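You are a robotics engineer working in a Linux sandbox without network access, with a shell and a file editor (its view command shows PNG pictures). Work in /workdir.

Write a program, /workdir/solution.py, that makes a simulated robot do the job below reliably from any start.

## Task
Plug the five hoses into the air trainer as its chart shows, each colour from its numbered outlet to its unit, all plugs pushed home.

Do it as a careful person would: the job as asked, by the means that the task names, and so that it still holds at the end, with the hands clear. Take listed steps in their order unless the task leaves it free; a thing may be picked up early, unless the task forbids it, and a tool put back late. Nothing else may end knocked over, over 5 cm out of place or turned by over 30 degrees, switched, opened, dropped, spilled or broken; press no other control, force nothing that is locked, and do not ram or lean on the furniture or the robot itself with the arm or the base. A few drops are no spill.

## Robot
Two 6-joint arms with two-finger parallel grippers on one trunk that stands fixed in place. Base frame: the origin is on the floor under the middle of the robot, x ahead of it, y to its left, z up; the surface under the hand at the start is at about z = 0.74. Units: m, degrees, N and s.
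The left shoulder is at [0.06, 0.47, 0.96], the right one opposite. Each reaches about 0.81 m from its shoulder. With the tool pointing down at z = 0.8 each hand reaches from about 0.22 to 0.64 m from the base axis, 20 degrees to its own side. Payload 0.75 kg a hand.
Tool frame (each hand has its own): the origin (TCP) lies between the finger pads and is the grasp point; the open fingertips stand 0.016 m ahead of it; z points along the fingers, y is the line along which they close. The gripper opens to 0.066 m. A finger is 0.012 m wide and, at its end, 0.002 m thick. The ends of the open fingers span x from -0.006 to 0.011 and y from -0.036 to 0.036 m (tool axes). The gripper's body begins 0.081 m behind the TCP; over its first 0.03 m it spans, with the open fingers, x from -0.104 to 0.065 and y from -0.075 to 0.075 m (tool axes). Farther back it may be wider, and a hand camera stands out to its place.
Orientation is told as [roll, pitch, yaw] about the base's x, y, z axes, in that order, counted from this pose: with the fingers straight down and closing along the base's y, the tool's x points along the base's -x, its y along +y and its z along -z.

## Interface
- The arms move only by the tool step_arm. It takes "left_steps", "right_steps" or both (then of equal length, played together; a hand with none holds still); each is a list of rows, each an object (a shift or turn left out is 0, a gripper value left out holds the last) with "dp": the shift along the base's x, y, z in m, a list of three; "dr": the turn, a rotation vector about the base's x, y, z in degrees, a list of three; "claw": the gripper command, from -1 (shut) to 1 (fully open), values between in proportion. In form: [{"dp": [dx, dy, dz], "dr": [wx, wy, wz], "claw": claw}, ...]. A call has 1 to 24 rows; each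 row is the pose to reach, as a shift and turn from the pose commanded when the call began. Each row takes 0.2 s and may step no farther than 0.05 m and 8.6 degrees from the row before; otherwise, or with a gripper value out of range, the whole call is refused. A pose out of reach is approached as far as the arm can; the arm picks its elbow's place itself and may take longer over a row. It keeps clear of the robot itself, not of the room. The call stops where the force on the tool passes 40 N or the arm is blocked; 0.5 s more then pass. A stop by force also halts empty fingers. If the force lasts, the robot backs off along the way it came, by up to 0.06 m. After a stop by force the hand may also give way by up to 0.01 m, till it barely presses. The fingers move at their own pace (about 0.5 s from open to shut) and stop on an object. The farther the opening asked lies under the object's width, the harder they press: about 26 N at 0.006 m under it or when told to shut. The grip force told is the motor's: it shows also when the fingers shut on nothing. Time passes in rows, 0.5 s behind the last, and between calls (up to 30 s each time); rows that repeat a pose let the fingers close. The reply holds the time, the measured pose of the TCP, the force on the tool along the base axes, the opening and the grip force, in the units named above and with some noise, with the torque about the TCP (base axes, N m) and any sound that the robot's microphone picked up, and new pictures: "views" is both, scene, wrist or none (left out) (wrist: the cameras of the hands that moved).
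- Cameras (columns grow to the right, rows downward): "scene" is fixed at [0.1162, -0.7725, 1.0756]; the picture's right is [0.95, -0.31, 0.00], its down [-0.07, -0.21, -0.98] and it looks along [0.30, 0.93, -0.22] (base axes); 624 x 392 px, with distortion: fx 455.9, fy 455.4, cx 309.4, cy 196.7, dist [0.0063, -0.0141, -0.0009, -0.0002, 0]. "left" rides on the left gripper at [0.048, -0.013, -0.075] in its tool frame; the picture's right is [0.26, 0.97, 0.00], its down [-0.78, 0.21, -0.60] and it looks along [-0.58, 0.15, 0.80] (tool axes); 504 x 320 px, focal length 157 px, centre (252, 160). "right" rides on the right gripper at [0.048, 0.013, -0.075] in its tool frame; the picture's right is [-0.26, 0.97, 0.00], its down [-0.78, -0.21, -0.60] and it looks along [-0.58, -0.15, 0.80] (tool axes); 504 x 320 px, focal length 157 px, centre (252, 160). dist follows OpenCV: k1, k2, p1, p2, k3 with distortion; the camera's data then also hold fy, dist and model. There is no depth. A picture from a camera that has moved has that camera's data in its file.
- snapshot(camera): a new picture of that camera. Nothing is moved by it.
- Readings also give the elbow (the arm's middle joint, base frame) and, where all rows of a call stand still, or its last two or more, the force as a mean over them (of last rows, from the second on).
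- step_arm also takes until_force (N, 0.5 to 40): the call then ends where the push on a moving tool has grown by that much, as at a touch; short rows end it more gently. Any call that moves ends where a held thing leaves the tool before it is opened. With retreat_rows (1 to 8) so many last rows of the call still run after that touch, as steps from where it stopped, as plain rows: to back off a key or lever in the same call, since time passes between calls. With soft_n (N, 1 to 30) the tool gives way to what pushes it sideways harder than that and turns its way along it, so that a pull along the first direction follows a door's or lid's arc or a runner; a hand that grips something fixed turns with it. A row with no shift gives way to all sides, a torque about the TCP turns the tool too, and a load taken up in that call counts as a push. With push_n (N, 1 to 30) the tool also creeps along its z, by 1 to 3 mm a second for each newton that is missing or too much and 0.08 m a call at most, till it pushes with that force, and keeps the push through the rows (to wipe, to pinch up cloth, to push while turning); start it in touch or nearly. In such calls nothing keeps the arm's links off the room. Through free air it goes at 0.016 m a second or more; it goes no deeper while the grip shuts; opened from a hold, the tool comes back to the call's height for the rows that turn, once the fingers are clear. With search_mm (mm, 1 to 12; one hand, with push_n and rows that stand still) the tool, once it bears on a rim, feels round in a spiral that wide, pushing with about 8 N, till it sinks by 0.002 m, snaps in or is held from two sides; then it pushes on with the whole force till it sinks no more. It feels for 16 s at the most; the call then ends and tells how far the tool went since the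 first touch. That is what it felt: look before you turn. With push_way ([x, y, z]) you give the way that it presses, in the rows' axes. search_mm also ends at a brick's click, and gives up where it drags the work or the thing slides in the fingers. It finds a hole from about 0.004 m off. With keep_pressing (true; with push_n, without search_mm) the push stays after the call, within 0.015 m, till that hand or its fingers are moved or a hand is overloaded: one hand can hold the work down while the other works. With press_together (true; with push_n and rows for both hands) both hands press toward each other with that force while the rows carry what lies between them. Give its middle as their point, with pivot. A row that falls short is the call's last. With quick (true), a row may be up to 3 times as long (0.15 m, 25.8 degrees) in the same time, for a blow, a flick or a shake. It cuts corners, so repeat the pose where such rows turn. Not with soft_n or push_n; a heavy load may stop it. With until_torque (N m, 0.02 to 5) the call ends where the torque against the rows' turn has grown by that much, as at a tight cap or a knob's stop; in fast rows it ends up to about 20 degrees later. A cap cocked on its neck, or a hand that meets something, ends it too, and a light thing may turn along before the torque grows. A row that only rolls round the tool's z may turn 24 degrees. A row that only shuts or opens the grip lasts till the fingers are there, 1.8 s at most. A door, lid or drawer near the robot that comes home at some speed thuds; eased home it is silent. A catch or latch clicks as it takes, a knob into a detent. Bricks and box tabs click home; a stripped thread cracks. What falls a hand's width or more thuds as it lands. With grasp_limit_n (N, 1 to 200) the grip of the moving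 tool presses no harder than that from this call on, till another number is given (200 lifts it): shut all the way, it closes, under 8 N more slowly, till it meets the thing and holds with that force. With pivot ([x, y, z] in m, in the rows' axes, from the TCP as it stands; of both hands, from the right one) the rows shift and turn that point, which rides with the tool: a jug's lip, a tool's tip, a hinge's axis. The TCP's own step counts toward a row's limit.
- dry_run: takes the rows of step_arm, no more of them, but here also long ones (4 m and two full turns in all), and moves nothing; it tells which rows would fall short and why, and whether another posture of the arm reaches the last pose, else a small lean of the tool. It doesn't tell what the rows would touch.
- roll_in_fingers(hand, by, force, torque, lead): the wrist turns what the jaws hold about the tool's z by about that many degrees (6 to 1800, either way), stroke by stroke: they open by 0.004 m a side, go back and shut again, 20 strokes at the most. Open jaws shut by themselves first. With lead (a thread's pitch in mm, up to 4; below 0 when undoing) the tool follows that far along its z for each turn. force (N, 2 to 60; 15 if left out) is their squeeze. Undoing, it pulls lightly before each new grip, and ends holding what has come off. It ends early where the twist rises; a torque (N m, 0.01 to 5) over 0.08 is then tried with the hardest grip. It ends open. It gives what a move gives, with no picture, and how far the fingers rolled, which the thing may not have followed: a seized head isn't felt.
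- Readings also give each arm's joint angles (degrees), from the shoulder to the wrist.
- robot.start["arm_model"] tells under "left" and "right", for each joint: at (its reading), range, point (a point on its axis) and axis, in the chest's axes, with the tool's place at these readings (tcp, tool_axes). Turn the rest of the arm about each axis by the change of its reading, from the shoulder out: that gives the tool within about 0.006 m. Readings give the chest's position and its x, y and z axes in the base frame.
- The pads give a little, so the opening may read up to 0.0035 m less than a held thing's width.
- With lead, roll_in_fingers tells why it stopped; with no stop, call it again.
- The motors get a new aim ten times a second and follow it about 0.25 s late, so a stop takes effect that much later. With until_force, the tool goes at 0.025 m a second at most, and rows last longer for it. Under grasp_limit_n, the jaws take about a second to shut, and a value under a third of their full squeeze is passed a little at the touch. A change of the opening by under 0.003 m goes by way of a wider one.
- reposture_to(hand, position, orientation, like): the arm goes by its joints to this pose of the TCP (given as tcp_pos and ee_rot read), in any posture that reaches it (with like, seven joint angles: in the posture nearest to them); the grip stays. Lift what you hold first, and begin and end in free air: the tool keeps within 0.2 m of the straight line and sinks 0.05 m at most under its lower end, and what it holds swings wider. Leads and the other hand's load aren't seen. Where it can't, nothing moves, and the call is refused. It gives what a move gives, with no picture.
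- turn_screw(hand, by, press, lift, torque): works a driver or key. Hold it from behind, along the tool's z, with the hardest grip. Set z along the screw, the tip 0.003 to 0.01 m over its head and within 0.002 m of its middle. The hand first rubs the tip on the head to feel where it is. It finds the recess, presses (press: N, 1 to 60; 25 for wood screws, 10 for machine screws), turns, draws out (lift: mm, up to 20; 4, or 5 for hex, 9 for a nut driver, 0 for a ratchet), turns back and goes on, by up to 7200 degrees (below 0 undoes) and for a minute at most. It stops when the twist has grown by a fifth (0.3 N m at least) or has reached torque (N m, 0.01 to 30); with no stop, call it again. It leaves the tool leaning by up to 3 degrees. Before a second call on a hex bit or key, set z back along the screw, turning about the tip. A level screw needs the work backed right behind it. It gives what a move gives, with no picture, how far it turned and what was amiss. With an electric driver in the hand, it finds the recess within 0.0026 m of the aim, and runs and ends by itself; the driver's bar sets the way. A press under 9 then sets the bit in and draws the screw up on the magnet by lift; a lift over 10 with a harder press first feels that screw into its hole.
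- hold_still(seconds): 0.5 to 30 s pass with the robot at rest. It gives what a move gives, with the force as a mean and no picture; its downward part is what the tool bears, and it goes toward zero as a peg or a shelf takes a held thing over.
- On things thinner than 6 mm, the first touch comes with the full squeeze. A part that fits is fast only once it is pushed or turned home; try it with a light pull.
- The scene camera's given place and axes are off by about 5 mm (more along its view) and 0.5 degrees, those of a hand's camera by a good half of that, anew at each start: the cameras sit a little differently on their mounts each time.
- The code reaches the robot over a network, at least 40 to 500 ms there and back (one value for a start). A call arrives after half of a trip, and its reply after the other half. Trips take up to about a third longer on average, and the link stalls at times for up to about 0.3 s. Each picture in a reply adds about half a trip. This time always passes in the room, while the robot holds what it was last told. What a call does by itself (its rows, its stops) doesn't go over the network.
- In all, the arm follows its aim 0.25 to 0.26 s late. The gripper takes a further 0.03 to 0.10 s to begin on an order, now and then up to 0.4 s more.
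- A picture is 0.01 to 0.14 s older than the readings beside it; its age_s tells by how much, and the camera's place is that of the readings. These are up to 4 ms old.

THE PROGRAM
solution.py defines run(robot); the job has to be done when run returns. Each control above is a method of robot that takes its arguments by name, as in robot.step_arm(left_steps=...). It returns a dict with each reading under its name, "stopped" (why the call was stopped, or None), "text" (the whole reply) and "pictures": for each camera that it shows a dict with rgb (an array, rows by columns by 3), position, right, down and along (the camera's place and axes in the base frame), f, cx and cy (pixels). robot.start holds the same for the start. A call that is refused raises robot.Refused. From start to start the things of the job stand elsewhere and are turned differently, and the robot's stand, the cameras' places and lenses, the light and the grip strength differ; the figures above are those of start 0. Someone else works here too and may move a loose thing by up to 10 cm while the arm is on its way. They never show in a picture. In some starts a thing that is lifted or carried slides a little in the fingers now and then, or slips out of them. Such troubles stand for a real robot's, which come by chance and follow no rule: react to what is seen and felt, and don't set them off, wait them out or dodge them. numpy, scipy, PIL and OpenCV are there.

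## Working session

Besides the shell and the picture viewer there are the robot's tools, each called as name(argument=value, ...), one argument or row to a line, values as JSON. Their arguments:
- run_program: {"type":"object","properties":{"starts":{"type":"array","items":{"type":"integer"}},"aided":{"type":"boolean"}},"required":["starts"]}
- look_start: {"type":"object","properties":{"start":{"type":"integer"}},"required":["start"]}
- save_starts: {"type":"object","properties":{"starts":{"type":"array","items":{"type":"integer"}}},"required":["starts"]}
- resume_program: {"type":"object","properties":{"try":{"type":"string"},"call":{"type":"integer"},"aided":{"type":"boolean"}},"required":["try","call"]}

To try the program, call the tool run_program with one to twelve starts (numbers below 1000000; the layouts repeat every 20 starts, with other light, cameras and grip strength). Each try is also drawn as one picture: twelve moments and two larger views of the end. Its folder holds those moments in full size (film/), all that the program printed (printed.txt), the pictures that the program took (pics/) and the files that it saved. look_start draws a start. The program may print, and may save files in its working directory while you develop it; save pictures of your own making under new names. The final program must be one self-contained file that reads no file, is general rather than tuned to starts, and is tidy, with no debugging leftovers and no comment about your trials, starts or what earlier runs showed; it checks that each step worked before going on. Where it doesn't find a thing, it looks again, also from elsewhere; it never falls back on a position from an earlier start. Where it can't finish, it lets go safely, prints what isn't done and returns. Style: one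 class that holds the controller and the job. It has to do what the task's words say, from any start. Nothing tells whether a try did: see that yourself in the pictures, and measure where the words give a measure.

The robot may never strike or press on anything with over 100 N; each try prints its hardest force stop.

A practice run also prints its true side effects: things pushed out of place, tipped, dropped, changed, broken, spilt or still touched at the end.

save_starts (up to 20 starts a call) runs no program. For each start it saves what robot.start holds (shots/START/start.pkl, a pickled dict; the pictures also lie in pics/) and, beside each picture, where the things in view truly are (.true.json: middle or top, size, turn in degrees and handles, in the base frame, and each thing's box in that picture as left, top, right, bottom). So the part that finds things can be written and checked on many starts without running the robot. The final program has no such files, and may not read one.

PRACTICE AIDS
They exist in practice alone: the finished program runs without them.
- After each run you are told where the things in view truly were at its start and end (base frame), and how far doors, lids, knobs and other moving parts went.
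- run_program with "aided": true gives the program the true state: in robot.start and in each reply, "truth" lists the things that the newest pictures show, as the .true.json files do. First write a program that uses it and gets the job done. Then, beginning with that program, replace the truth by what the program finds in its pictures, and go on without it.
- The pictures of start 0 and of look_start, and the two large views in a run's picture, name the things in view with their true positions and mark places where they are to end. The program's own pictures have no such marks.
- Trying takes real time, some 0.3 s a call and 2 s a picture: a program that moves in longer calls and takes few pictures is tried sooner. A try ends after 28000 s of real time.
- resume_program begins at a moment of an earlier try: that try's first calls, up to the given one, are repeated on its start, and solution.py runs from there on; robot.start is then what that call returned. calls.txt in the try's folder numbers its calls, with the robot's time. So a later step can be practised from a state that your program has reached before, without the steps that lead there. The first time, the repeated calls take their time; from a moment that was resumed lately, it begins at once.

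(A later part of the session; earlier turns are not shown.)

View /workdir/tmp/m.png

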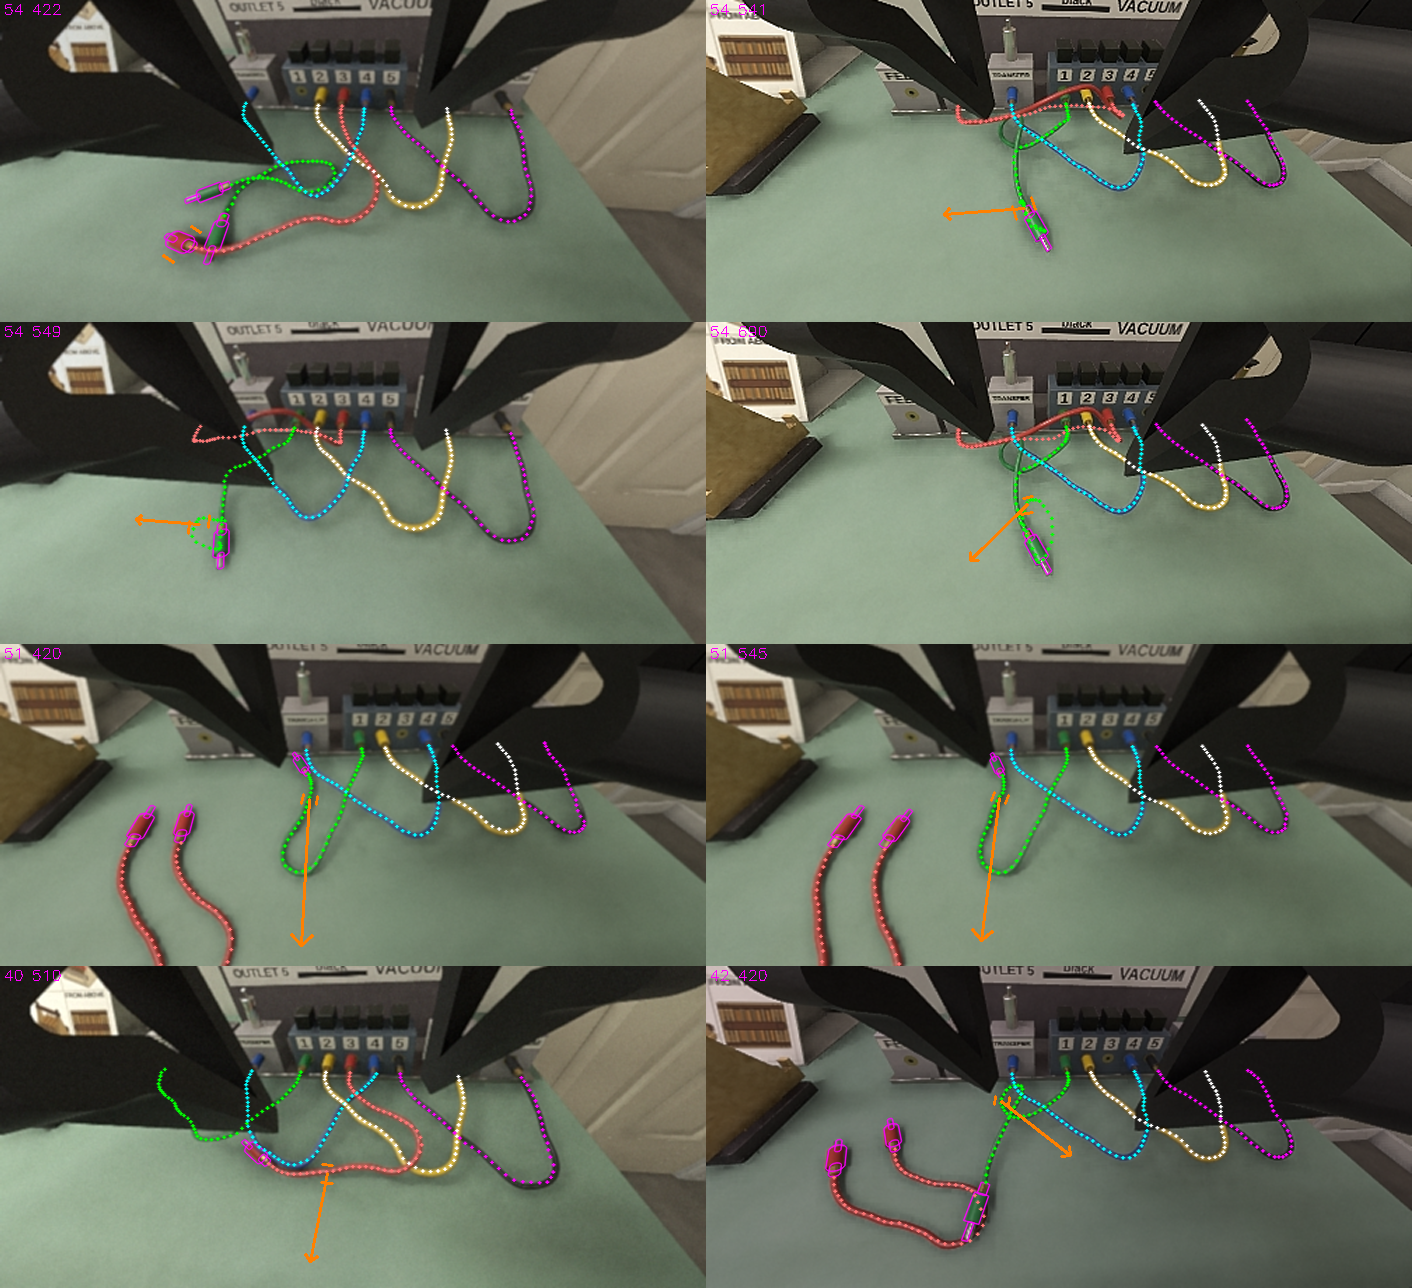

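```bash
cd /workdir && ls && wc -l src/*.py && cat src/50_plan.py
```

```text
__pycache__
all.sh
ba.py
base.py
build.sh
calls.py
ch1.py
cm.py
col.py
col2.py
col3.py
cov.py
cov2.py
cov3.py
cr1.py
cr2.py
cr3.py
db.py
db.sh
dbs.py
det1.py
det2.py
dev.py
devwrap.py
dv.sh
edit.py
err.py
exp1.py
exp2.py
fing.py
fing2.py
fr.py
fu.py
gs2.py
gstat.py
hd.py
hold1.py
hold2.py
hold3.py
hold4.py
kin.py
lk.py
loc1.py
mkhold.py
o2.py
ord.sh
ortho.py
par.sh
pic.py
pics
pl1.py
pl2.py
pl3.py
pl4.py
push1.py
reach.py
runs
seat1.py
seat2.py
sfm.py
shots
showheld.py
sm.sh
solution.py
src
src_v1
src_v2
src_v3
src_v4
src_v5
src_v6
st1.py
start0
stiff.py
stops.py
t1.py
t2.py
tg.py
tmp
top.py
tr1.py
tr2.py
twin.py
util.py
  103 src/00_head.py
  123 src/10_geom.py
  155 src/20_loc.py
   96 src/25_gp.py
  102 src/30_move.py
  118 src/35_start.py
   54 src/40_see.py
  124 src/42_trace.py
   52 src/45_plugfit.py
  357 src/50_plan.py
  389 src/60_job.py
 1673 total

    # ----------------------------------------------------------------- planning

    def fixtures(self):
        """Boxes (lower and upper corner) round what the hands must keep clear of."""
        boxes = [[[0, -0.276, 0], [0.12, 0.345, 0.095]],
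                 [[0.01, -0.095, 0], [0.12, 0.095, 0.125]],
                 [[0.11, -0.18, 0], [0.13, 0.245, 0.35]],
                 [[-0.13, 0.445, 0], [0.2, 0.8, 0.18]],
                 [[-0.3, 0.475, 0], [0.2, 0.8, 0.03]],
                 self.carry(self.base, [[-1, -1, 0], [0.2, 1, 0.83]])]
        boxes += [[[0.012, y - 0.018, 0], [0.045, y + 0.018, 0.165]] for y in self.SOCKET_Y[list(self.UNITS)]]
        return np.array(boxes)

    def clearance(self, pose, opening):
        """The least distance from the gripper to the fixtures, and from its body to the hoses."""
        grid = np.mgrid[0:1:6j, 0:1:7j, 0:1:3j].reshape(3, -1).T
        palm = self.carry(pose, np.vstack([low + grid * (high - low) for low, high in self.PALM]))
        corners = np.vstack(self.FINGER) / 1000 + [0, opening / 2, 0]
        corners = np.vstack([corners, (corners + corners[0]) / 2])
        points = np.vstack([palm, self.carry(pose, np.vstack([corners, corners * [1, -1, 1]]))])[:, None]
        boxes = self.fixtures()
        gaps = np.maximum(np.maximum(boxes[:, 0] - points, points - boxes[:, 1]), 0)
        over_hoses = palm[:, 2] - np.interp(palm[:, 0], [-0.13, -0.07], [0.015, 0.055])
        return min(np.linalg.norm(gaps, axis=2).min(), over_hoses.min())

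    def strain(self, arm, pose):
        """How awkward a pose is for an arm; infinite if it can't be taken."""
        gap = self.clearance(pose, 0.03)
        joints = self.posture_for(arm, pose) if gap > 0.002 else None
        if joints is None:
            return np.inf
        shoulder, elbow, roll, wrist, spin = np.abs(np.degrees(joints[1:]))
        excess = [(shoulder - 60) / 5, (60 - elbow) / 18, (roll - 80) / 30, (24 - wrist) / 8,
                  (spin - 155) / 12, (0.01 - gap) / 0.008]
        return np.sum(np.maximum(excess, 0) ** 2)

    def hold_for(self, tilt, along=0.0):
        """A plug's pose in the tool's frame when the fingers take it with this tilt."""
        turn = self.attitude(tilt).T
        return self.frame(turn, self.PINCH + (0.003 - along) * turn[:, 0])

    def tool_for(self, plug_pose, hold, lean, pitch=0.0):
        """The tool's pose that has a held plug at this pose, leaning sideways round it and pitched about its tip."""
        turn = Rotation.from_euler("yx", [pitch, lean], degrees=True).as_matrix()
        return plug_pose @ self.frame(turn, self.TIP - turn @ self.TIP) @ np.linalg.inv(hold)

    def socket_pose(self, socket, depth=PIN_LENGTH):
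        """The pose of a plug whose tip is this deep in a socket."""
        return self.frame(np.eye(3), np.array([depth, self.SOCKET_Y[socket], self.SOCKET_Z]) - self.TIP)

    def easiest_angles(self, arm, plug_pose, hold, leans=(-16, 0, 16), pitches=(0,)):
        """The least strain with which an arm has a held plug at a pose, and the lean and pitch for it."""
        return min((self.strain(arm, self.tool_for(plug_pose, hold, lean, pitch))
                    + 0.3 * (lean / max(leans)) ** 2 + (pitch / 4) ** 2, (lean, pitch))
                   for lean, pitch in product(leans, pitches))

    def socket_angles(self, arm, socket, hold, pitches=(0, -3, 3, -6, 6)):
        pose = self.socket_pose(socket, self.PIN_LENGTH + 0.001)
        return self.easiest_angles(arm, pose, hold, range(-24, 25, 8), pitches)

    def socket_strain(self, arm, socket, tilt):
        key = arm.name, socket, tilt
        if key not in self.socket_strains:
            self.socket_strains[key] = self.socket_angles(arm, socket, self.hold_for(tilt), [0])[0]
        return self.socket_strains[key]

    def arm_for(self, y):
        """The arm on whose side a place lies."""
        return max(self.arms, key=lambda arm: arm.side * (y - self.base[1, 3]))

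    def plug_balls(self, pose, give):
        """Balls (x, y, z, radius and how far they may be pushed) that stand for a plug."""
        spots = np.array([[-18, 0, 0, 4.6], [-6, 0, 0, 7.5], [0, 0, 0, 7.5], [6, 0, 0, 7.5], [22, 0, 0, 3]]) / 1000
        return np.c_[self.carry(pose, spots[:, :3]), spots[:, 3], np.full(len(spots), give)]

    def obstacles(self, plug, spared=slice(0)):
        """Balls for the other plugs and for the hoses, less a stretch of the plug's own."""
        balls = [self.plug_balls(self.socket_pose(socket), 0.0003) for socket in self.plugged]
        balls += [self.plug_balls(other.pose, 0.008) for other in self.plugs if other is not plug]
        for colour, hose in self.hoses.items():
            points = np.delete(plug.hose, spared, 0) if colour == plug.colour else hose
            free = np.linalg.norm(points[:, None] - self.anchors(colour), axis=2).min(1, initial=1)
            give = np.interp(free, [0, 0.02, 0.06], [0.0005, 0.003, 0.015])
            balls.append(np.c_[points, np.full(len(points), self.PLUG[0, 2]), give])
        return np.vstack(balls)

    def anchors(self, colour):
        """The points at which seated plugs hold a hose."""
        return np.reshape([self.carry(self.socket_pose(socket), self.TAIL)
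                           for socket in self.chart[colour] if socket in self.plugged], (-1, 3))

    def loops(self):
        """The hoses that are plugged in at both ends."""
        return [hose for colour, hose in self.hoses.items() if len(self.anchors(colour)) == 2]

    @staticmethod
    def inside(loop, points):
        """How far points lie, seen from above, within a loop that stands out from the trainer."""
        outline = np.vstack([loop[:, :2], loop[[-1, 0], :2] + [1, 0]]).astype(np.float32)
        return np.array([cv2.pointPolygonTest(outline, point, True) for point in points[:, :2].tolist()])

    def course(self, plug, height):
        """A hose's line from socket to socket, with the ways along which its plugs are carried at some height."""
        def way(socket, pose):
            nose = self.carry(pose, [0.001, 0, 0])
            return np.array([[0, self.SOCKET_Y[socket], height], [*nose[:2], height], pose[:3, 3]])

        other = sum(self.chart[plug.colour]) - plug.socket
        return plug.colour, np.vstack([way(plug.socket, plug.pose), plug.hose, way(other, plug.twin)[::-1]])

    def tangle(self, colour, line, other_colour, other_line):
        """How one course crosses another, seen from above.

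        It is wound if the two would end up twisted round each other, and threaded if its hose lies both
        over and under the other one. The places where it passes under are counted along the hose.
        """
        steps, others = np.diff(line, axis=0)[:, None], np.diff(other_line, axis=0)
        turns = np.cross(steps, others)[..., 2] + 1e-15
        shares = [np.cross(other_line[:-1] - line[:-1, None], step)[..., 2] / turns for step in (others, steps)]
        twist, over, under = 0, [], []
        for at in zip(*np.nonzero(np.all(np.floor(shares) == 0, 0))):
            x, y, z = line[at[0]] + shares[0][at] * steps[at[0], 0]
            other_z = other_line[at[1], 2] + shares[1][at] * others[at[1], 2]
            top = np.array([[x, y, max(z, other_z, 0.0095)]])
            above = (self.shown(colour, top) - self.shown(other_colour, top))[0] + 20 * (z - other_z)
            twist += np.sign(above * turns[at])
            if top[0, 2] < self.CARRY_Z:
                (over if above > 0 else under).append(max(at[0] - 2, 1))
        return Record(wound=abs(twist) > 1, threaded=bool(over and under), over=over, under=under)

    def tangles(self, plug):
        """How a plug's course crosses each of the loops."""
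        return [self.tangle(*self.course(plug, 1), colour, np.vstack([hose[0] * [0, 1, 1], hose, hose[-1] * [0, 1, 1]]))
                for colour, hose in self.hoses.items() if len(self.anchors(colour)) == 2]

    def snag(self, plug):
        """The last point of a plug's end of the hose that runs under a loop round which it would be wound; else 0."""
        reach = len(plug.hose) * (1 if len(self.anchors(plug.colour)) else 0.55)
        return max((index for tangle in self.tangles(plug) if tangle.wound
                    for index in tangle.under if index < reach), default=0)

    @staticmethod
    def hindrance(pose, opening, balls):
        """How much the fingers would catch or push aside on coming down to a pose."""
        x, y, z = ((balls[:, :3] - pose[:3, 3]) @ pose[:3, :3]).T
        radius, give = balls[:, 3:].T
        height = np.maximum(0.017 - z, 0)
        inside = np.array([x + 0.003, 0.009 - x, opening / 2 + 0.002 - np.abs(y)]) + radius
        caught = np.clip((inside.min(0) + 0.003) / 0.006, 0, 1) ** 2
        pushed = np.maximum((inside + np.outer([0.36, 0.28, 0.44], height)).min(0) + 0.001, 0) / give
        reached = np.clip((0.017 - z + radius) / 0.004, 0, 1)
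        return 11 * (caught * reached).max() + (pushed * reached).max()

    def lying(self, plug):
        """Where to aim for a plug: rather too low and too level than otherwise."""
        x, y, z = plug.pose[:3, 3]
        return self.plug_pose([x, y, max(z - 0.002, self.REST_Z)], self.unit(plug.pose[:3, 0] * [1, 1, 0.5]))

    def best_grip(self, grips, arms, extra):
        """The cheapest grip, with the arm for it; extra(arm, grip) is a further cost."""
        best, strains = Record(cost=28.0, arm=None), {}
        for grip in sorted(grips, key=lambda grip: grip.cost):
            for arm in arms:
                if grip.cost < best.cost and arm.side * (grip.pose[1, 3] - self.base[1, 3]) > -0.13:
                    cost, key = grip.cost + extra(arm, grip), (arm.name, grip.pose.tobytes())
                    if cost < best.cost and key not in strains:
                        strains[key] = self.strain(arm, grip.pose)
                        if strains[key] < np.inf:
                            strains[key] += 0.2 * self.strain(arm, self.backed(grip.pose, self.APPROACH))
                    if cost + strains.get(key, 0) < best.cost:
                        best = Record(**{**vars(grip), "arm": arm, "cost": cost + strains[key]})
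        return best if best.arm else None

    def plan_grip(self, plug, arms):
        """The best grip on a plug; its socket is None if that hand can only bring it nearer."""
        balls, lying, grips = self.obstacles(plug), self.lying(plug), []
        for tilt, lean, along in product((26, 20, 33, 40, 10, -5, -20), range(-14, 15, 7), (0, -0.003, 0.003)):
            pose = self.tool_for(lying, self.hold_for(tilt, along), lean)
            cost, opening = min((self.hindrance(pose, opening, balls) + 60 * (0.03 - opening), opening)
                                for opening in (0.03, 0.025, 0.021))
            cost += 0.03 * abs(tilt - 26) + 1.5 * (lean / 14) ** 2 + 150 * abs(along)
            grips.append(Record(plug=plug, pose=pose, opening=opening, tilt=tilt, cost=cost, pull=None))

        def onward(arm, grip):
            strain = self.socket_strain(arm, plug.socket, grip.tilt)
            return strain if strain < 2.5 else self.DETOUR

        grip = self.best_grip(grips, arms, onward)
        if grip:
            grip.socket = plug.socket if onward(grip.arm, grip) < self.DETOUR else None
        return grip

    @staticmethod
    def outside(points, low, high):
        """How far points lie, seen from above, outside a rectangle."""
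        return np.abs(points[:, :2] - np.clip(points[:, :2], low, high)).sum(1)

    def awkwardness(self, plug, centres):
        """What speaks against a plug lying at each of these places until it is taken."""
        balls = self.obstacles(plug, slice(36))
        gaps = np.linalg.norm(centres[:, None, :2] - balls[:, :2], axis=2).min(1)
        costs = 4 * np.clip((0.04 - gaps) / 0.03, 0, 1) + 80 * self.outside(centres, [-0.22, -0.25], [-0.12, 0.35])
        if not len(self.anchors(plug.colour)):
            # A loose hose slides along as a whole.
            costs += 30 * self.outside(centres + (plug.twin - plug.pose)[:3, 3], [-0.22, -0.25], [0, 0.35])
        return costs + 6 * sum(self.inside(loop, centres) > 0 for loop in self.loops())

    def plan_pull(self, plug, index):
        """The best way to pull at one point of a plug's hose: its cost, and the shift and turn.

        A hose whose other end is seated springs back, so it is swung aside and farther than need be.
        """
        point, centre, behind = plug.hose[index], plug.pose[:3, 3], index * self.HOSE_STEP
        anchors = self.anchors(plug.colour)
        headings, lengths, turns = np.array(list(product(
            np.pi * np.arange(0.25, 1.8, 0.125), (0.05, 0.075, 0.1, 0.125, 0.15)[len(anchors):],
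            (-1, -0.5, 0, 0.5, 1) if len(anchors) else (0,)))).T
        pulls = np.c_[self.direction(headings, 0 * headings) * lengths[:, None], np.outer(turns, [0, 0, 1])]
        ends, swings = point + pulls[:, :3], Rotation.from_rotvec(pulls[:, 3:] * (1 - 3 * behind))
        moves = ends + swings.apply(centre - point) - centre
        centres, costs = centre + moves * (1 - 0.5 * behind), 8 * lengths + 0.3 * np.abs(turns)
        for anchor in anchors:
            side = np.sign(self.SOCKET_Y[plug.socket] - anchor[1])
            reach = centre + moves - self.unit(moves) * min(0.01 + 0.45 * behind, 0.055) - anchor
            centres = anchor + reach * np.minimum(0.19 / np.linalg.norm(reach, axis=1), 1)[:, None]
            costs += (20 * np.maximum(centres[:, 0] + 0.185, 0) + 20 * np.maximum(0.09 - side * reach[:, 1], 0)
                      + 1.5 * (1 - swings.apply(plug.pose[:3, 0]) @ self.direction(1.4 * side, 0)))
        costs += self.awkwardness(plug, centres) + 500 * self.outside(ends, [-0.25, -0.28], [-0.08, 0.38])
        tracks = (point + np.linspace(0, 1, 9)[:, None, None] * pulls[:, :3])[..., None, :2]
        for colour, hose in self.hoses.items():
            span = np.linalg.norm(ends[:, None] - self.anchors(colour), axis=2).sum(1)
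            points = plug.hose[max(index + 12, 32):] if colour == plug.colour else hose
            met = np.linalg.norm(tracks - points[:, :2], axis=3).min((0, 2), initial=1) < 0.012
            if colour == plug.colour:
                costs += 3 * met + 200 * np.maximum(span + behind + 0.04 - self.HOSE_LENGTH, 0)
            else:
                costs += met * (0.7 + 200 * np.maximum(span + 0.04 - self.HOSE_LENGTH, 0))
        return costs.min(), pulls[costs.argmin()]

    def plan_tug(self, plug, arms):
        """The best grip on the hose of a plug that can't be taken, to draw it into the open."""
        grips, snag, shown = [], self.snag(plug), self.shown(plug.colour, plug.hose)
        for index in range(2, 30):
            x, y, z = plug.hose[index]
            if shown[index] < self.SEEN or z > 0.05 or min(x, y) < self.TABLE_EDGE + 0.01:
                continue
            pull_cost, pull = self.plan_pull(plug, index)
            pull_cost += self.TUG - shown[index] + 0.05 * index + 6 * (index < snag + 2)
            balls = self.obstacles(plug, slice(index - 2, index + 3))
            axis = self.unit((plug.hose[index - 2] - plug.hose[index + 2]) * [1, 1, 0])
            for way, tilt, lean in product((axis, -axis), (30, 15, 0, -15), (-8, 0, 8)):
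                if way[0] > -0.4:
                    lying = self.plug_pose([x, y, max(z - 0.005, 0.0045)], way)
                    pose = self.tool_for(lying, self.hold_for(tilt, 0.003), lean)
                    cost = (pull_cost + self.hindrance(pose, 0.02, balls) + self.bad_luck(plug, pose)
                            + 0.02 * abs(tilt - 15) + 0.15 * abs(lean))
                    grips += [Record(plug=plug, pose=pose, opening=0.02, cost=cost + untilt,
                                     pull=pull + np.r_[0, 0, 0, untilt * pose[:3, 1]]) for untilt in (0, 0.5)]
        return self.best_grip(grips, arms, lambda arm, grip: self.strain(arm, self.nudged(grip.pose, grip.pull)))

    def bad_luck(self, plug, pose):
        """A cost for the grips that have already been tried on this hose near a pose."""
        return 3 * sum(colour == plug.colour and np.linalg.norm(place - pose[:3, 3]) < 0.015
                       for colour, place in self.misses)

    def assign_socket(self, plug):
        """Of two free sockets give a plug the one that leaves its hose untwisted, unless that knots it to a loop."""
        free = [socket for socket in self.chart[plug.colour] if socket not in self.plugged]
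        x, y, _ = np.diff(plug.hose, axis=0).T
        headings = np.unwrap(np.arctan2(y, x))
        plug.socket = free[0 if headings[-1] > headings[0] else -1]
        if any(tangle.wound and tangle.threaded for tangle in self.tangles(plug)):
            self.log("  swap", plug.colour, plug.socket, free)
            plug.socket = free[0] + free[-1] - plug.socket

    def landing(self, plug):
        """Where a loose hose's other end comes to lie if this one is plugged in first, and how bad that is.

        It stays in the open if the hose's bend leans to this end, and this end is drawn outwards;
        else it slides up to the trainer.
        """
        outward, goal = 1 if plug.socket == self.chart[plug.colour][0] else -1, self.SOCKET_Y[plug.socket]
        bend, spread = plug.hose[len(plug.hose) // 2], outward * (goal - plug.pose[1, 3])
        leans = outward * sum((bend - end[:3, 3]) @ end[:3, 1] for end in (plug.pose, plug.twin)) > 0
        x = max(0.55 * plug.pose[0, 3] - 0.4 * spread - 0.03, -0.15) if leans else -0.045
        return np.array([[x, goal - 0.115 * outward]]), 4 * (not leans) + np.interp(spread, [-0.06, 0, 0.06], [9, 2, 0])

    def harm(self, colour, plug):
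        """How much the hose of one colour, going first, would sweep over a loose plug or come to hang in its way."""
        left, right = self.SOCKET_Y[self.chart[colour]]
        loop = np.array([[-0.06, left], [-0.14, (left + right) / 2], [-0.14, right + 0.03], [-0.06, right]])
        (x, y), (landing, cost) = plug.pose[:2, 3], self.landing(plug)
        first = min((other for other in self.plugs if other.colour == colour), key=lambda other: other.pose[1, 3])
        start, tangle = first.pose[1, 3], self.tangle(*self.course(first, 1), *self.course(plug, 2))
        return (np.interp(self.inside(loop, np.array([[x, y]]))[0], [-0.02, 0.005], [0, 4])
                + np.interp(min(abs(y - left), abs(y - right)), [0.02, 0.04], [4, 0]) * (x > -0.075)
                + max(4 - cost, 0) * (self.inside(loop, landing)[0] > 0)
                + 3 * (right + 0.06 < y < start) + (y < start) + 6 * (tangle.wound and tangle.threaded))

    def drawbacks(self):
        """For each loose plug, what speaks against plugging it in before the others.

        A hose that is begun is finished at once. Otherwise the order of the hoses that does the least harm
        is followed, each hose being begun with the end that leaves the other one in the open or, if it is threaded
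        through a loop, with the end that lies on top.
        """
        colours = sorted({plug.colour for plug in self.plugs})
        harms = {(first, later): sum(self.harm(first, plug) for plug in self.plugs if plug.colour == later)
                 for first, later in permutations(colours, 2)}
        orders = {order: sum(map(harms.get, combinations(order, 2))) for order in permutations(colours)}
        for plug in self.plugs:
            landing, cost = self.landing(plug)
            harm = min(harm for order, harm in orders.items() if order[0] == plug.colour) - min(orders.values())
            cost += 4 * any(self.inside(loop, landing)[0] > 0 for loop in self.loops())
            for tangle in self.tangles(plug):
                if tangle.threaded:
                    cost = 10 * (tangle.under[0] < tangle.over[0])
            yield -12.0 if len(self.anchors(plug.colour)) else 2.5 * harm + cost

    def choose(self):
        """The grip to take next, on a plug or on its hose; None if there is none."""
        best, least = None, np.inf
        for plug in self.plugs:
            self.assign_socket(plug)
        for drawback, plug in sorted(zip(self.drawbacks(), self.plugs), key=lambda pair: pair[0]):
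            rank = drawback + 2 * (1 - plug.score)
            if plug.score and rank < least:
                grip = self.plan_grip(plug, self.arms)
                self.log(" ", plug.colour, plug.socket, self.show(plug.pose), "score %.2f drawback %.1f snag %d" % (plug.score, drawback, self.snag(plug)), grip and "%s t%d o%.3f s%s cost %.1f" % (grip.arm.name, grip.tilt, grip.opening, grip.socket, grip.cost))
                cost = grip and rank + grip.cost + self.bad_luck(plug, grip.pose) + 9 * bool(self.snag(plug))
                if grip and cost < least:
                    best, least = grip, cost
            rank += sum(colour == plug.colour for colour, _ in self.misses)
            if rank + self.TUG < least:
                grip = self.plan_tug(plug, self.arms)
                self.log("  tug", plug.colour, grip and "%s at %s by %s cost %.1f" % (grip.arm.name, grip.pose[:3, 3] * 1000, grip.pull[[0, 1, 5]] * [1000, 1000, 57], grip.cost))
                if grip and rank + grip.cost < least:
                    best, least = grip, rank + grip.cost
        return best

    def resting_place(self, grip, hold):
        """The tool's pose for laying a plug down so that the hand nearest to its socket can take it well."""
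        plug, taker = grip.plug, self.arm_for(self.SOCKET_Y[grip.plug.socket])
        middle = self.tool(grip.arm)[1, 3] if taker is grip.arm else self.base[1, 3] + 0.025 * taker.side
        centres = np.mgrid[-0.2:-0.09:0.02, -0.06:0.061:0.02, 0:1].reshape(3, -1).T + [0, middle, self.REST_Z]
        spans = np.linalg.norm(centres[:, None] - self.anchors(plug.colour), axis=2).sum(1)
        costs = (self.awkwardness(plug, centres) + np.abs(centres[:, :2] - [-0.14, middle]) @ [5, 10]
                 + 100 * np.maximum(spans - 0.25, 0))
        places = []
        for index in np.argsort(costs)[:25]:
            heading = np.clip(3 * (centres[index, 1] - plug.twin[1, 3]), -0.5, 0.5)
            pose = self.plug_pose(centres[index], self.direction(heading, 0))
            strain, angles = self.easiest_angles(grip.arm, pose, hold)
            strain += min(self.easiest_angles(taker, pose, self.hold_for(33))[0], 9)
            places.append((costs[index] + strain, self.tool_for(pose, hold, *angles)))
        return min(places, key=lambda place: place[0])[1]
```

```bash
cd /workdir && cat src/42_trace.py
```

```text
    def carve(self, views, colours):
        """For each colour, how well all views agree that it fills each cell of the space over the table."""
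        cells = (np.indices(self.CELLS).transpose(1, 2, 3, 0) * self.CELL + self.CORNER).astype(np.float32)
        weights = np.full(self.CELLS, 0.1, np.float32)
        sums = {colour: weights * np.float32(np.log(0.3)) for colour in colours}
        for view in views:
            camera = view.camera.astype(np.float32)
            pixels = self.project(view, cells, camera).astype(np.float32)
            weight = self.sample(view.clear, pixels) * 0.1 / ((cells - camera[:3, 3]) ** 2).sum(-1)
            weights = weights + weight
            for colour in colours:
                # Another hose may hide this one, and a thin yellow one blurs into the tone of brass.
                shown = np.max([view.shows[colour], 0.35 * view.shows["hose"],
                                0.5 * view.shows["brass"] * (colour == "yellow")], 0)
                sums[colour] += weight * self.sample(np.log(0.04 + shown), pixels)
        return {colour: np.exp(total / weights) for colour, total in sums.items()}

    def agreement(self, views, colour, known, values):
        """How much the views look like one more plug at each row of x, y, z, heading and rise (0 to 1)."""
        centres, axes = values[:, :3], self.direction(values[:, 3], values[:, 4])
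        total, weights, doubt = 0.0, 0.04, 0.0
        for view in views:
            eye = view.camera[:3, 3]
            pixels = self.project(view, centres + np.array([-0.018, -0.006, 0, 0.006, 0.018])[:, None, None] * axes)
            seen = self.sample(view.unhidden, pixels)
            weight = seen.min(0) * 0.01 / ((centres - eye) ** 2).sum(1) ** 2
            for pose in known:
                weight *= np.linalg.norm(np.cross(pose[:3, 3] - eye, self.unit(centres - eye)), axis=1) > 0.01
            total, weights = total + weight * self.likeness(view, colour, centres, axes), weights + weight
            doubt = doubt + (seen - self.sample(view.shows[colour] + view.covers[colour], pixels))[1:4].mean(0) ** 2
        sunk = self.REST_Z + 0.01 * np.abs(axes[:, 2]) - centres[:, 2]
        in_trainer = centres[:, 0] + 0.024 * np.abs(axes[:, 0])
        return (total / weights / (1 + doubt) - np.interp(sunk, [-0.1, -0.008, 0, 0.01], [0.2, 0.09, 0, 0.3])
                - 50 * np.maximum(in_trainer, 0))

    def spot_plug(self, views, colour, space, known):
        """The likeliest plug of one colour besides the known ones: its pose and score."""
        thick = ndimage.uniform_filter(space, (5, 5, 3), mode="constant")
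        peaks = np.argwhere(thick == ndimage.maximum_filter(thick, (1, 1, 7)))
        centres = peaks * self.CELL + self.CORNER
        worth = thick[tuple(peaks.T)] - 2 * centres[:, 2]
        for pose in known:
            worth[np.linalg.norm(centres - pose[:3, 3], axis=1) < 0.015] = 0
        turns = np.mgrid[0:2 * np.pi:np.pi / 12, -0.5:0.6:0.5].reshape(2, -1).T
        guesses = np.c_[np.repeat(centres[np.argsort(-worth)[:300]], len(turns), 0), np.tile(turns, (300, 1))]

        def score(values):
            return self.agreement(views, colour, known, values)

        scores, found = score(guesses), []
        for _ in range(3):
            first = guesses[scores.argmax()]
            found.append(self.best_guess(score, first, np.diag([0.002, 0.002, 0.004, 0.12, 0.2]) ** 2, 500, 6))
            scores[np.linalg.norm(guesses[:, :3] - first[:3], axis=1) < 0.01] = -1
        scores = score(np.array(found))
        best = found[scores.argmax()]
        return self.plug_pose(best[:3], self.direction(*best[3:])), scores.max()

    def grow(self, space, paths, scores, goal, left):
        """Lengthen the candidate paths of a hose by one step, keeping the best that can still reach a goal."""
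        bends = np.mgrid[-0.6:0.61:0.15, -0.5:0.51:0.25].reshape(2, -1).T
        ways = self.unit(paths[:, -1] - paths[:, -2])
        sides = self.unit(np.cross([0, 0, 1], ways))
        ways = self.unit(ways[:, None] + bends @ np.stack([sides, np.cross(ways, sides)], 1))
        points = paths[:, -1:] + self.HOSE_STEP * ways
        x, y, z = points.transpose(2, 0, 1)
        found = ndimage.map_coordinates(space, ((points - self.CORNER) / self.CELL).T, order=1, cval=0.25).T
        astray = np.max([(0.002 - z) * (np.minimum(x, y) > self.TABLE_EDGE), z - 0.075, x + 0.01, y - 0.43,
                         0.3 * (np.linalg.norm(points - goal, axis=2) - left)], 0, initial=0)
        scores = scores[:, None] + found - bends ** 2 @ [0.7, 1.2] - 0.8 * np.abs(z) - 200 * astray
        order, points = np.argsort(-scores, None), points.reshape(-1, 3)
        cells = np.floor(points[order] / [0.004, 0.004, 0.008]) @ [1, 1e3, 1e6]
        keep = order[np.sort(np.unique(cells, return_index=True)[1])[:500]]
        paths = np.concatenate([paths[keep // len(bends)], points[keep, None]], 1)
        apart = np.linalg.norm((paths[:, :-3] - paths[:, -1:]) * [1, 1, 0.4], axis=2).min(1, initial=1)
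        return paths, scores.ravel()[keep] - found.ravel()[keep] * np.interp(apart, [0.005, 0.009], [0.8, 0])

    def trace_hose(self, space, start, end=None):
        """Follow a hose from one plug, to the other if that is known: its score and its points."""
        space = ndimage.gaussian_filter(space, 0.6)
        space[-8:] = 0
        stub = self.TAIL - np.outer([-1, 0, 1, 2], [self.HOSE_STEP, 0, 0])
        ending = self.carry(start if end is None else end, stub[:0:-1])
        paths, scores, finished = self.carry(start, stub[None, :2]), np.zeros(1), []
        longest = self.HOSE_LENGTH + (0 if end is None else 0.04)
        for length in np.arange(self.HOSE_STEP, longest, self.HOSE_STEP):
            left = np.inf if end is None else max(longest - length - 0.025, 0.02)
            paths, scores = self.grow(space, paths, scores, ending[0], left)
            miss = 0 if end is None else np.maximum(np.linalg.norm(paths[:, -3:] - ending, axis=2) - 0.004, 0).sum(1)
            means = (scores - 100 * miss) * self.HOSE_STEP / length
            finished.append((means.max(), paths[means.argmax(), 1:]))
        return max(finished[-1 if end is None else -11:], key=lambda item: item[0])

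    def shown(self, colour, points):
        """How much the views, the near ones above all, show a colour at points (0 to 1)."""
        total, weights = 0.0, 5.0
        for view in self.views:
            pixels = self.project(view, points)
            weight = self.sample(view.clear, pixels) / ((points - view.camera[:3, 3]) ** 2).sum(1)
            total, weights = total + weight * self.sample(view.shows[colour], pixels), weights + weight
        return total / weights

    def study(self, views, colours=COLOURS):
        """Work out from views how the hoses run and where the loose plugs lie; hidden ones score 0."""
        self.views, self.plugs = views, [plug for plug in self.plugs if plug.colour not in colours]
        for colour, space in self.carve(views, colours).items():
            ends = [Record(pose=self.socket_pose(socket), score=1.0, loose=False)
                    for socket in self.chart[colour] if socket in self.plugged]
            while len(ends) < 2:
                pose, score = self.spot_plug(views, colour, space, [end.pose for end in ends])
                ends.append(Record(pose=pose, score=score * (score > self.SEEN), loose=True))
            first, second = sorted(ends, key=lambda end: -end.score)
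            fit, hose = self.trace_hose(space, first.pose, second.pose)
            if second.score < 0.55:
                free_fit, free = self.trace_hose(space, first.pose)
                self.log("  doubt", colour, self.show(second.pose), "%.2f fit %.2f free %.2f" % (second.score, fit, free_fit), free[-1])
                if second.score - 2 * max(free_fit - fit, 0) < self.SEEN:
                    axis = self.unit((free[-1] - free[-4]) * [1, 1, 0])
                    hose, second.score = free, 0.0
                    second.pose = self.plug_pose(free[-1] - self.TAIL[0] * axis, axis)
            self.hoses[colour] = hose
            self.plugs += [Record(colour=colour, pose=end.pose, score=end.score, hose=points, twin=twin.pose)
                           for end, twin, points in ((first, second, hose), (second, first, hose[::-1])) if end.loose]
```

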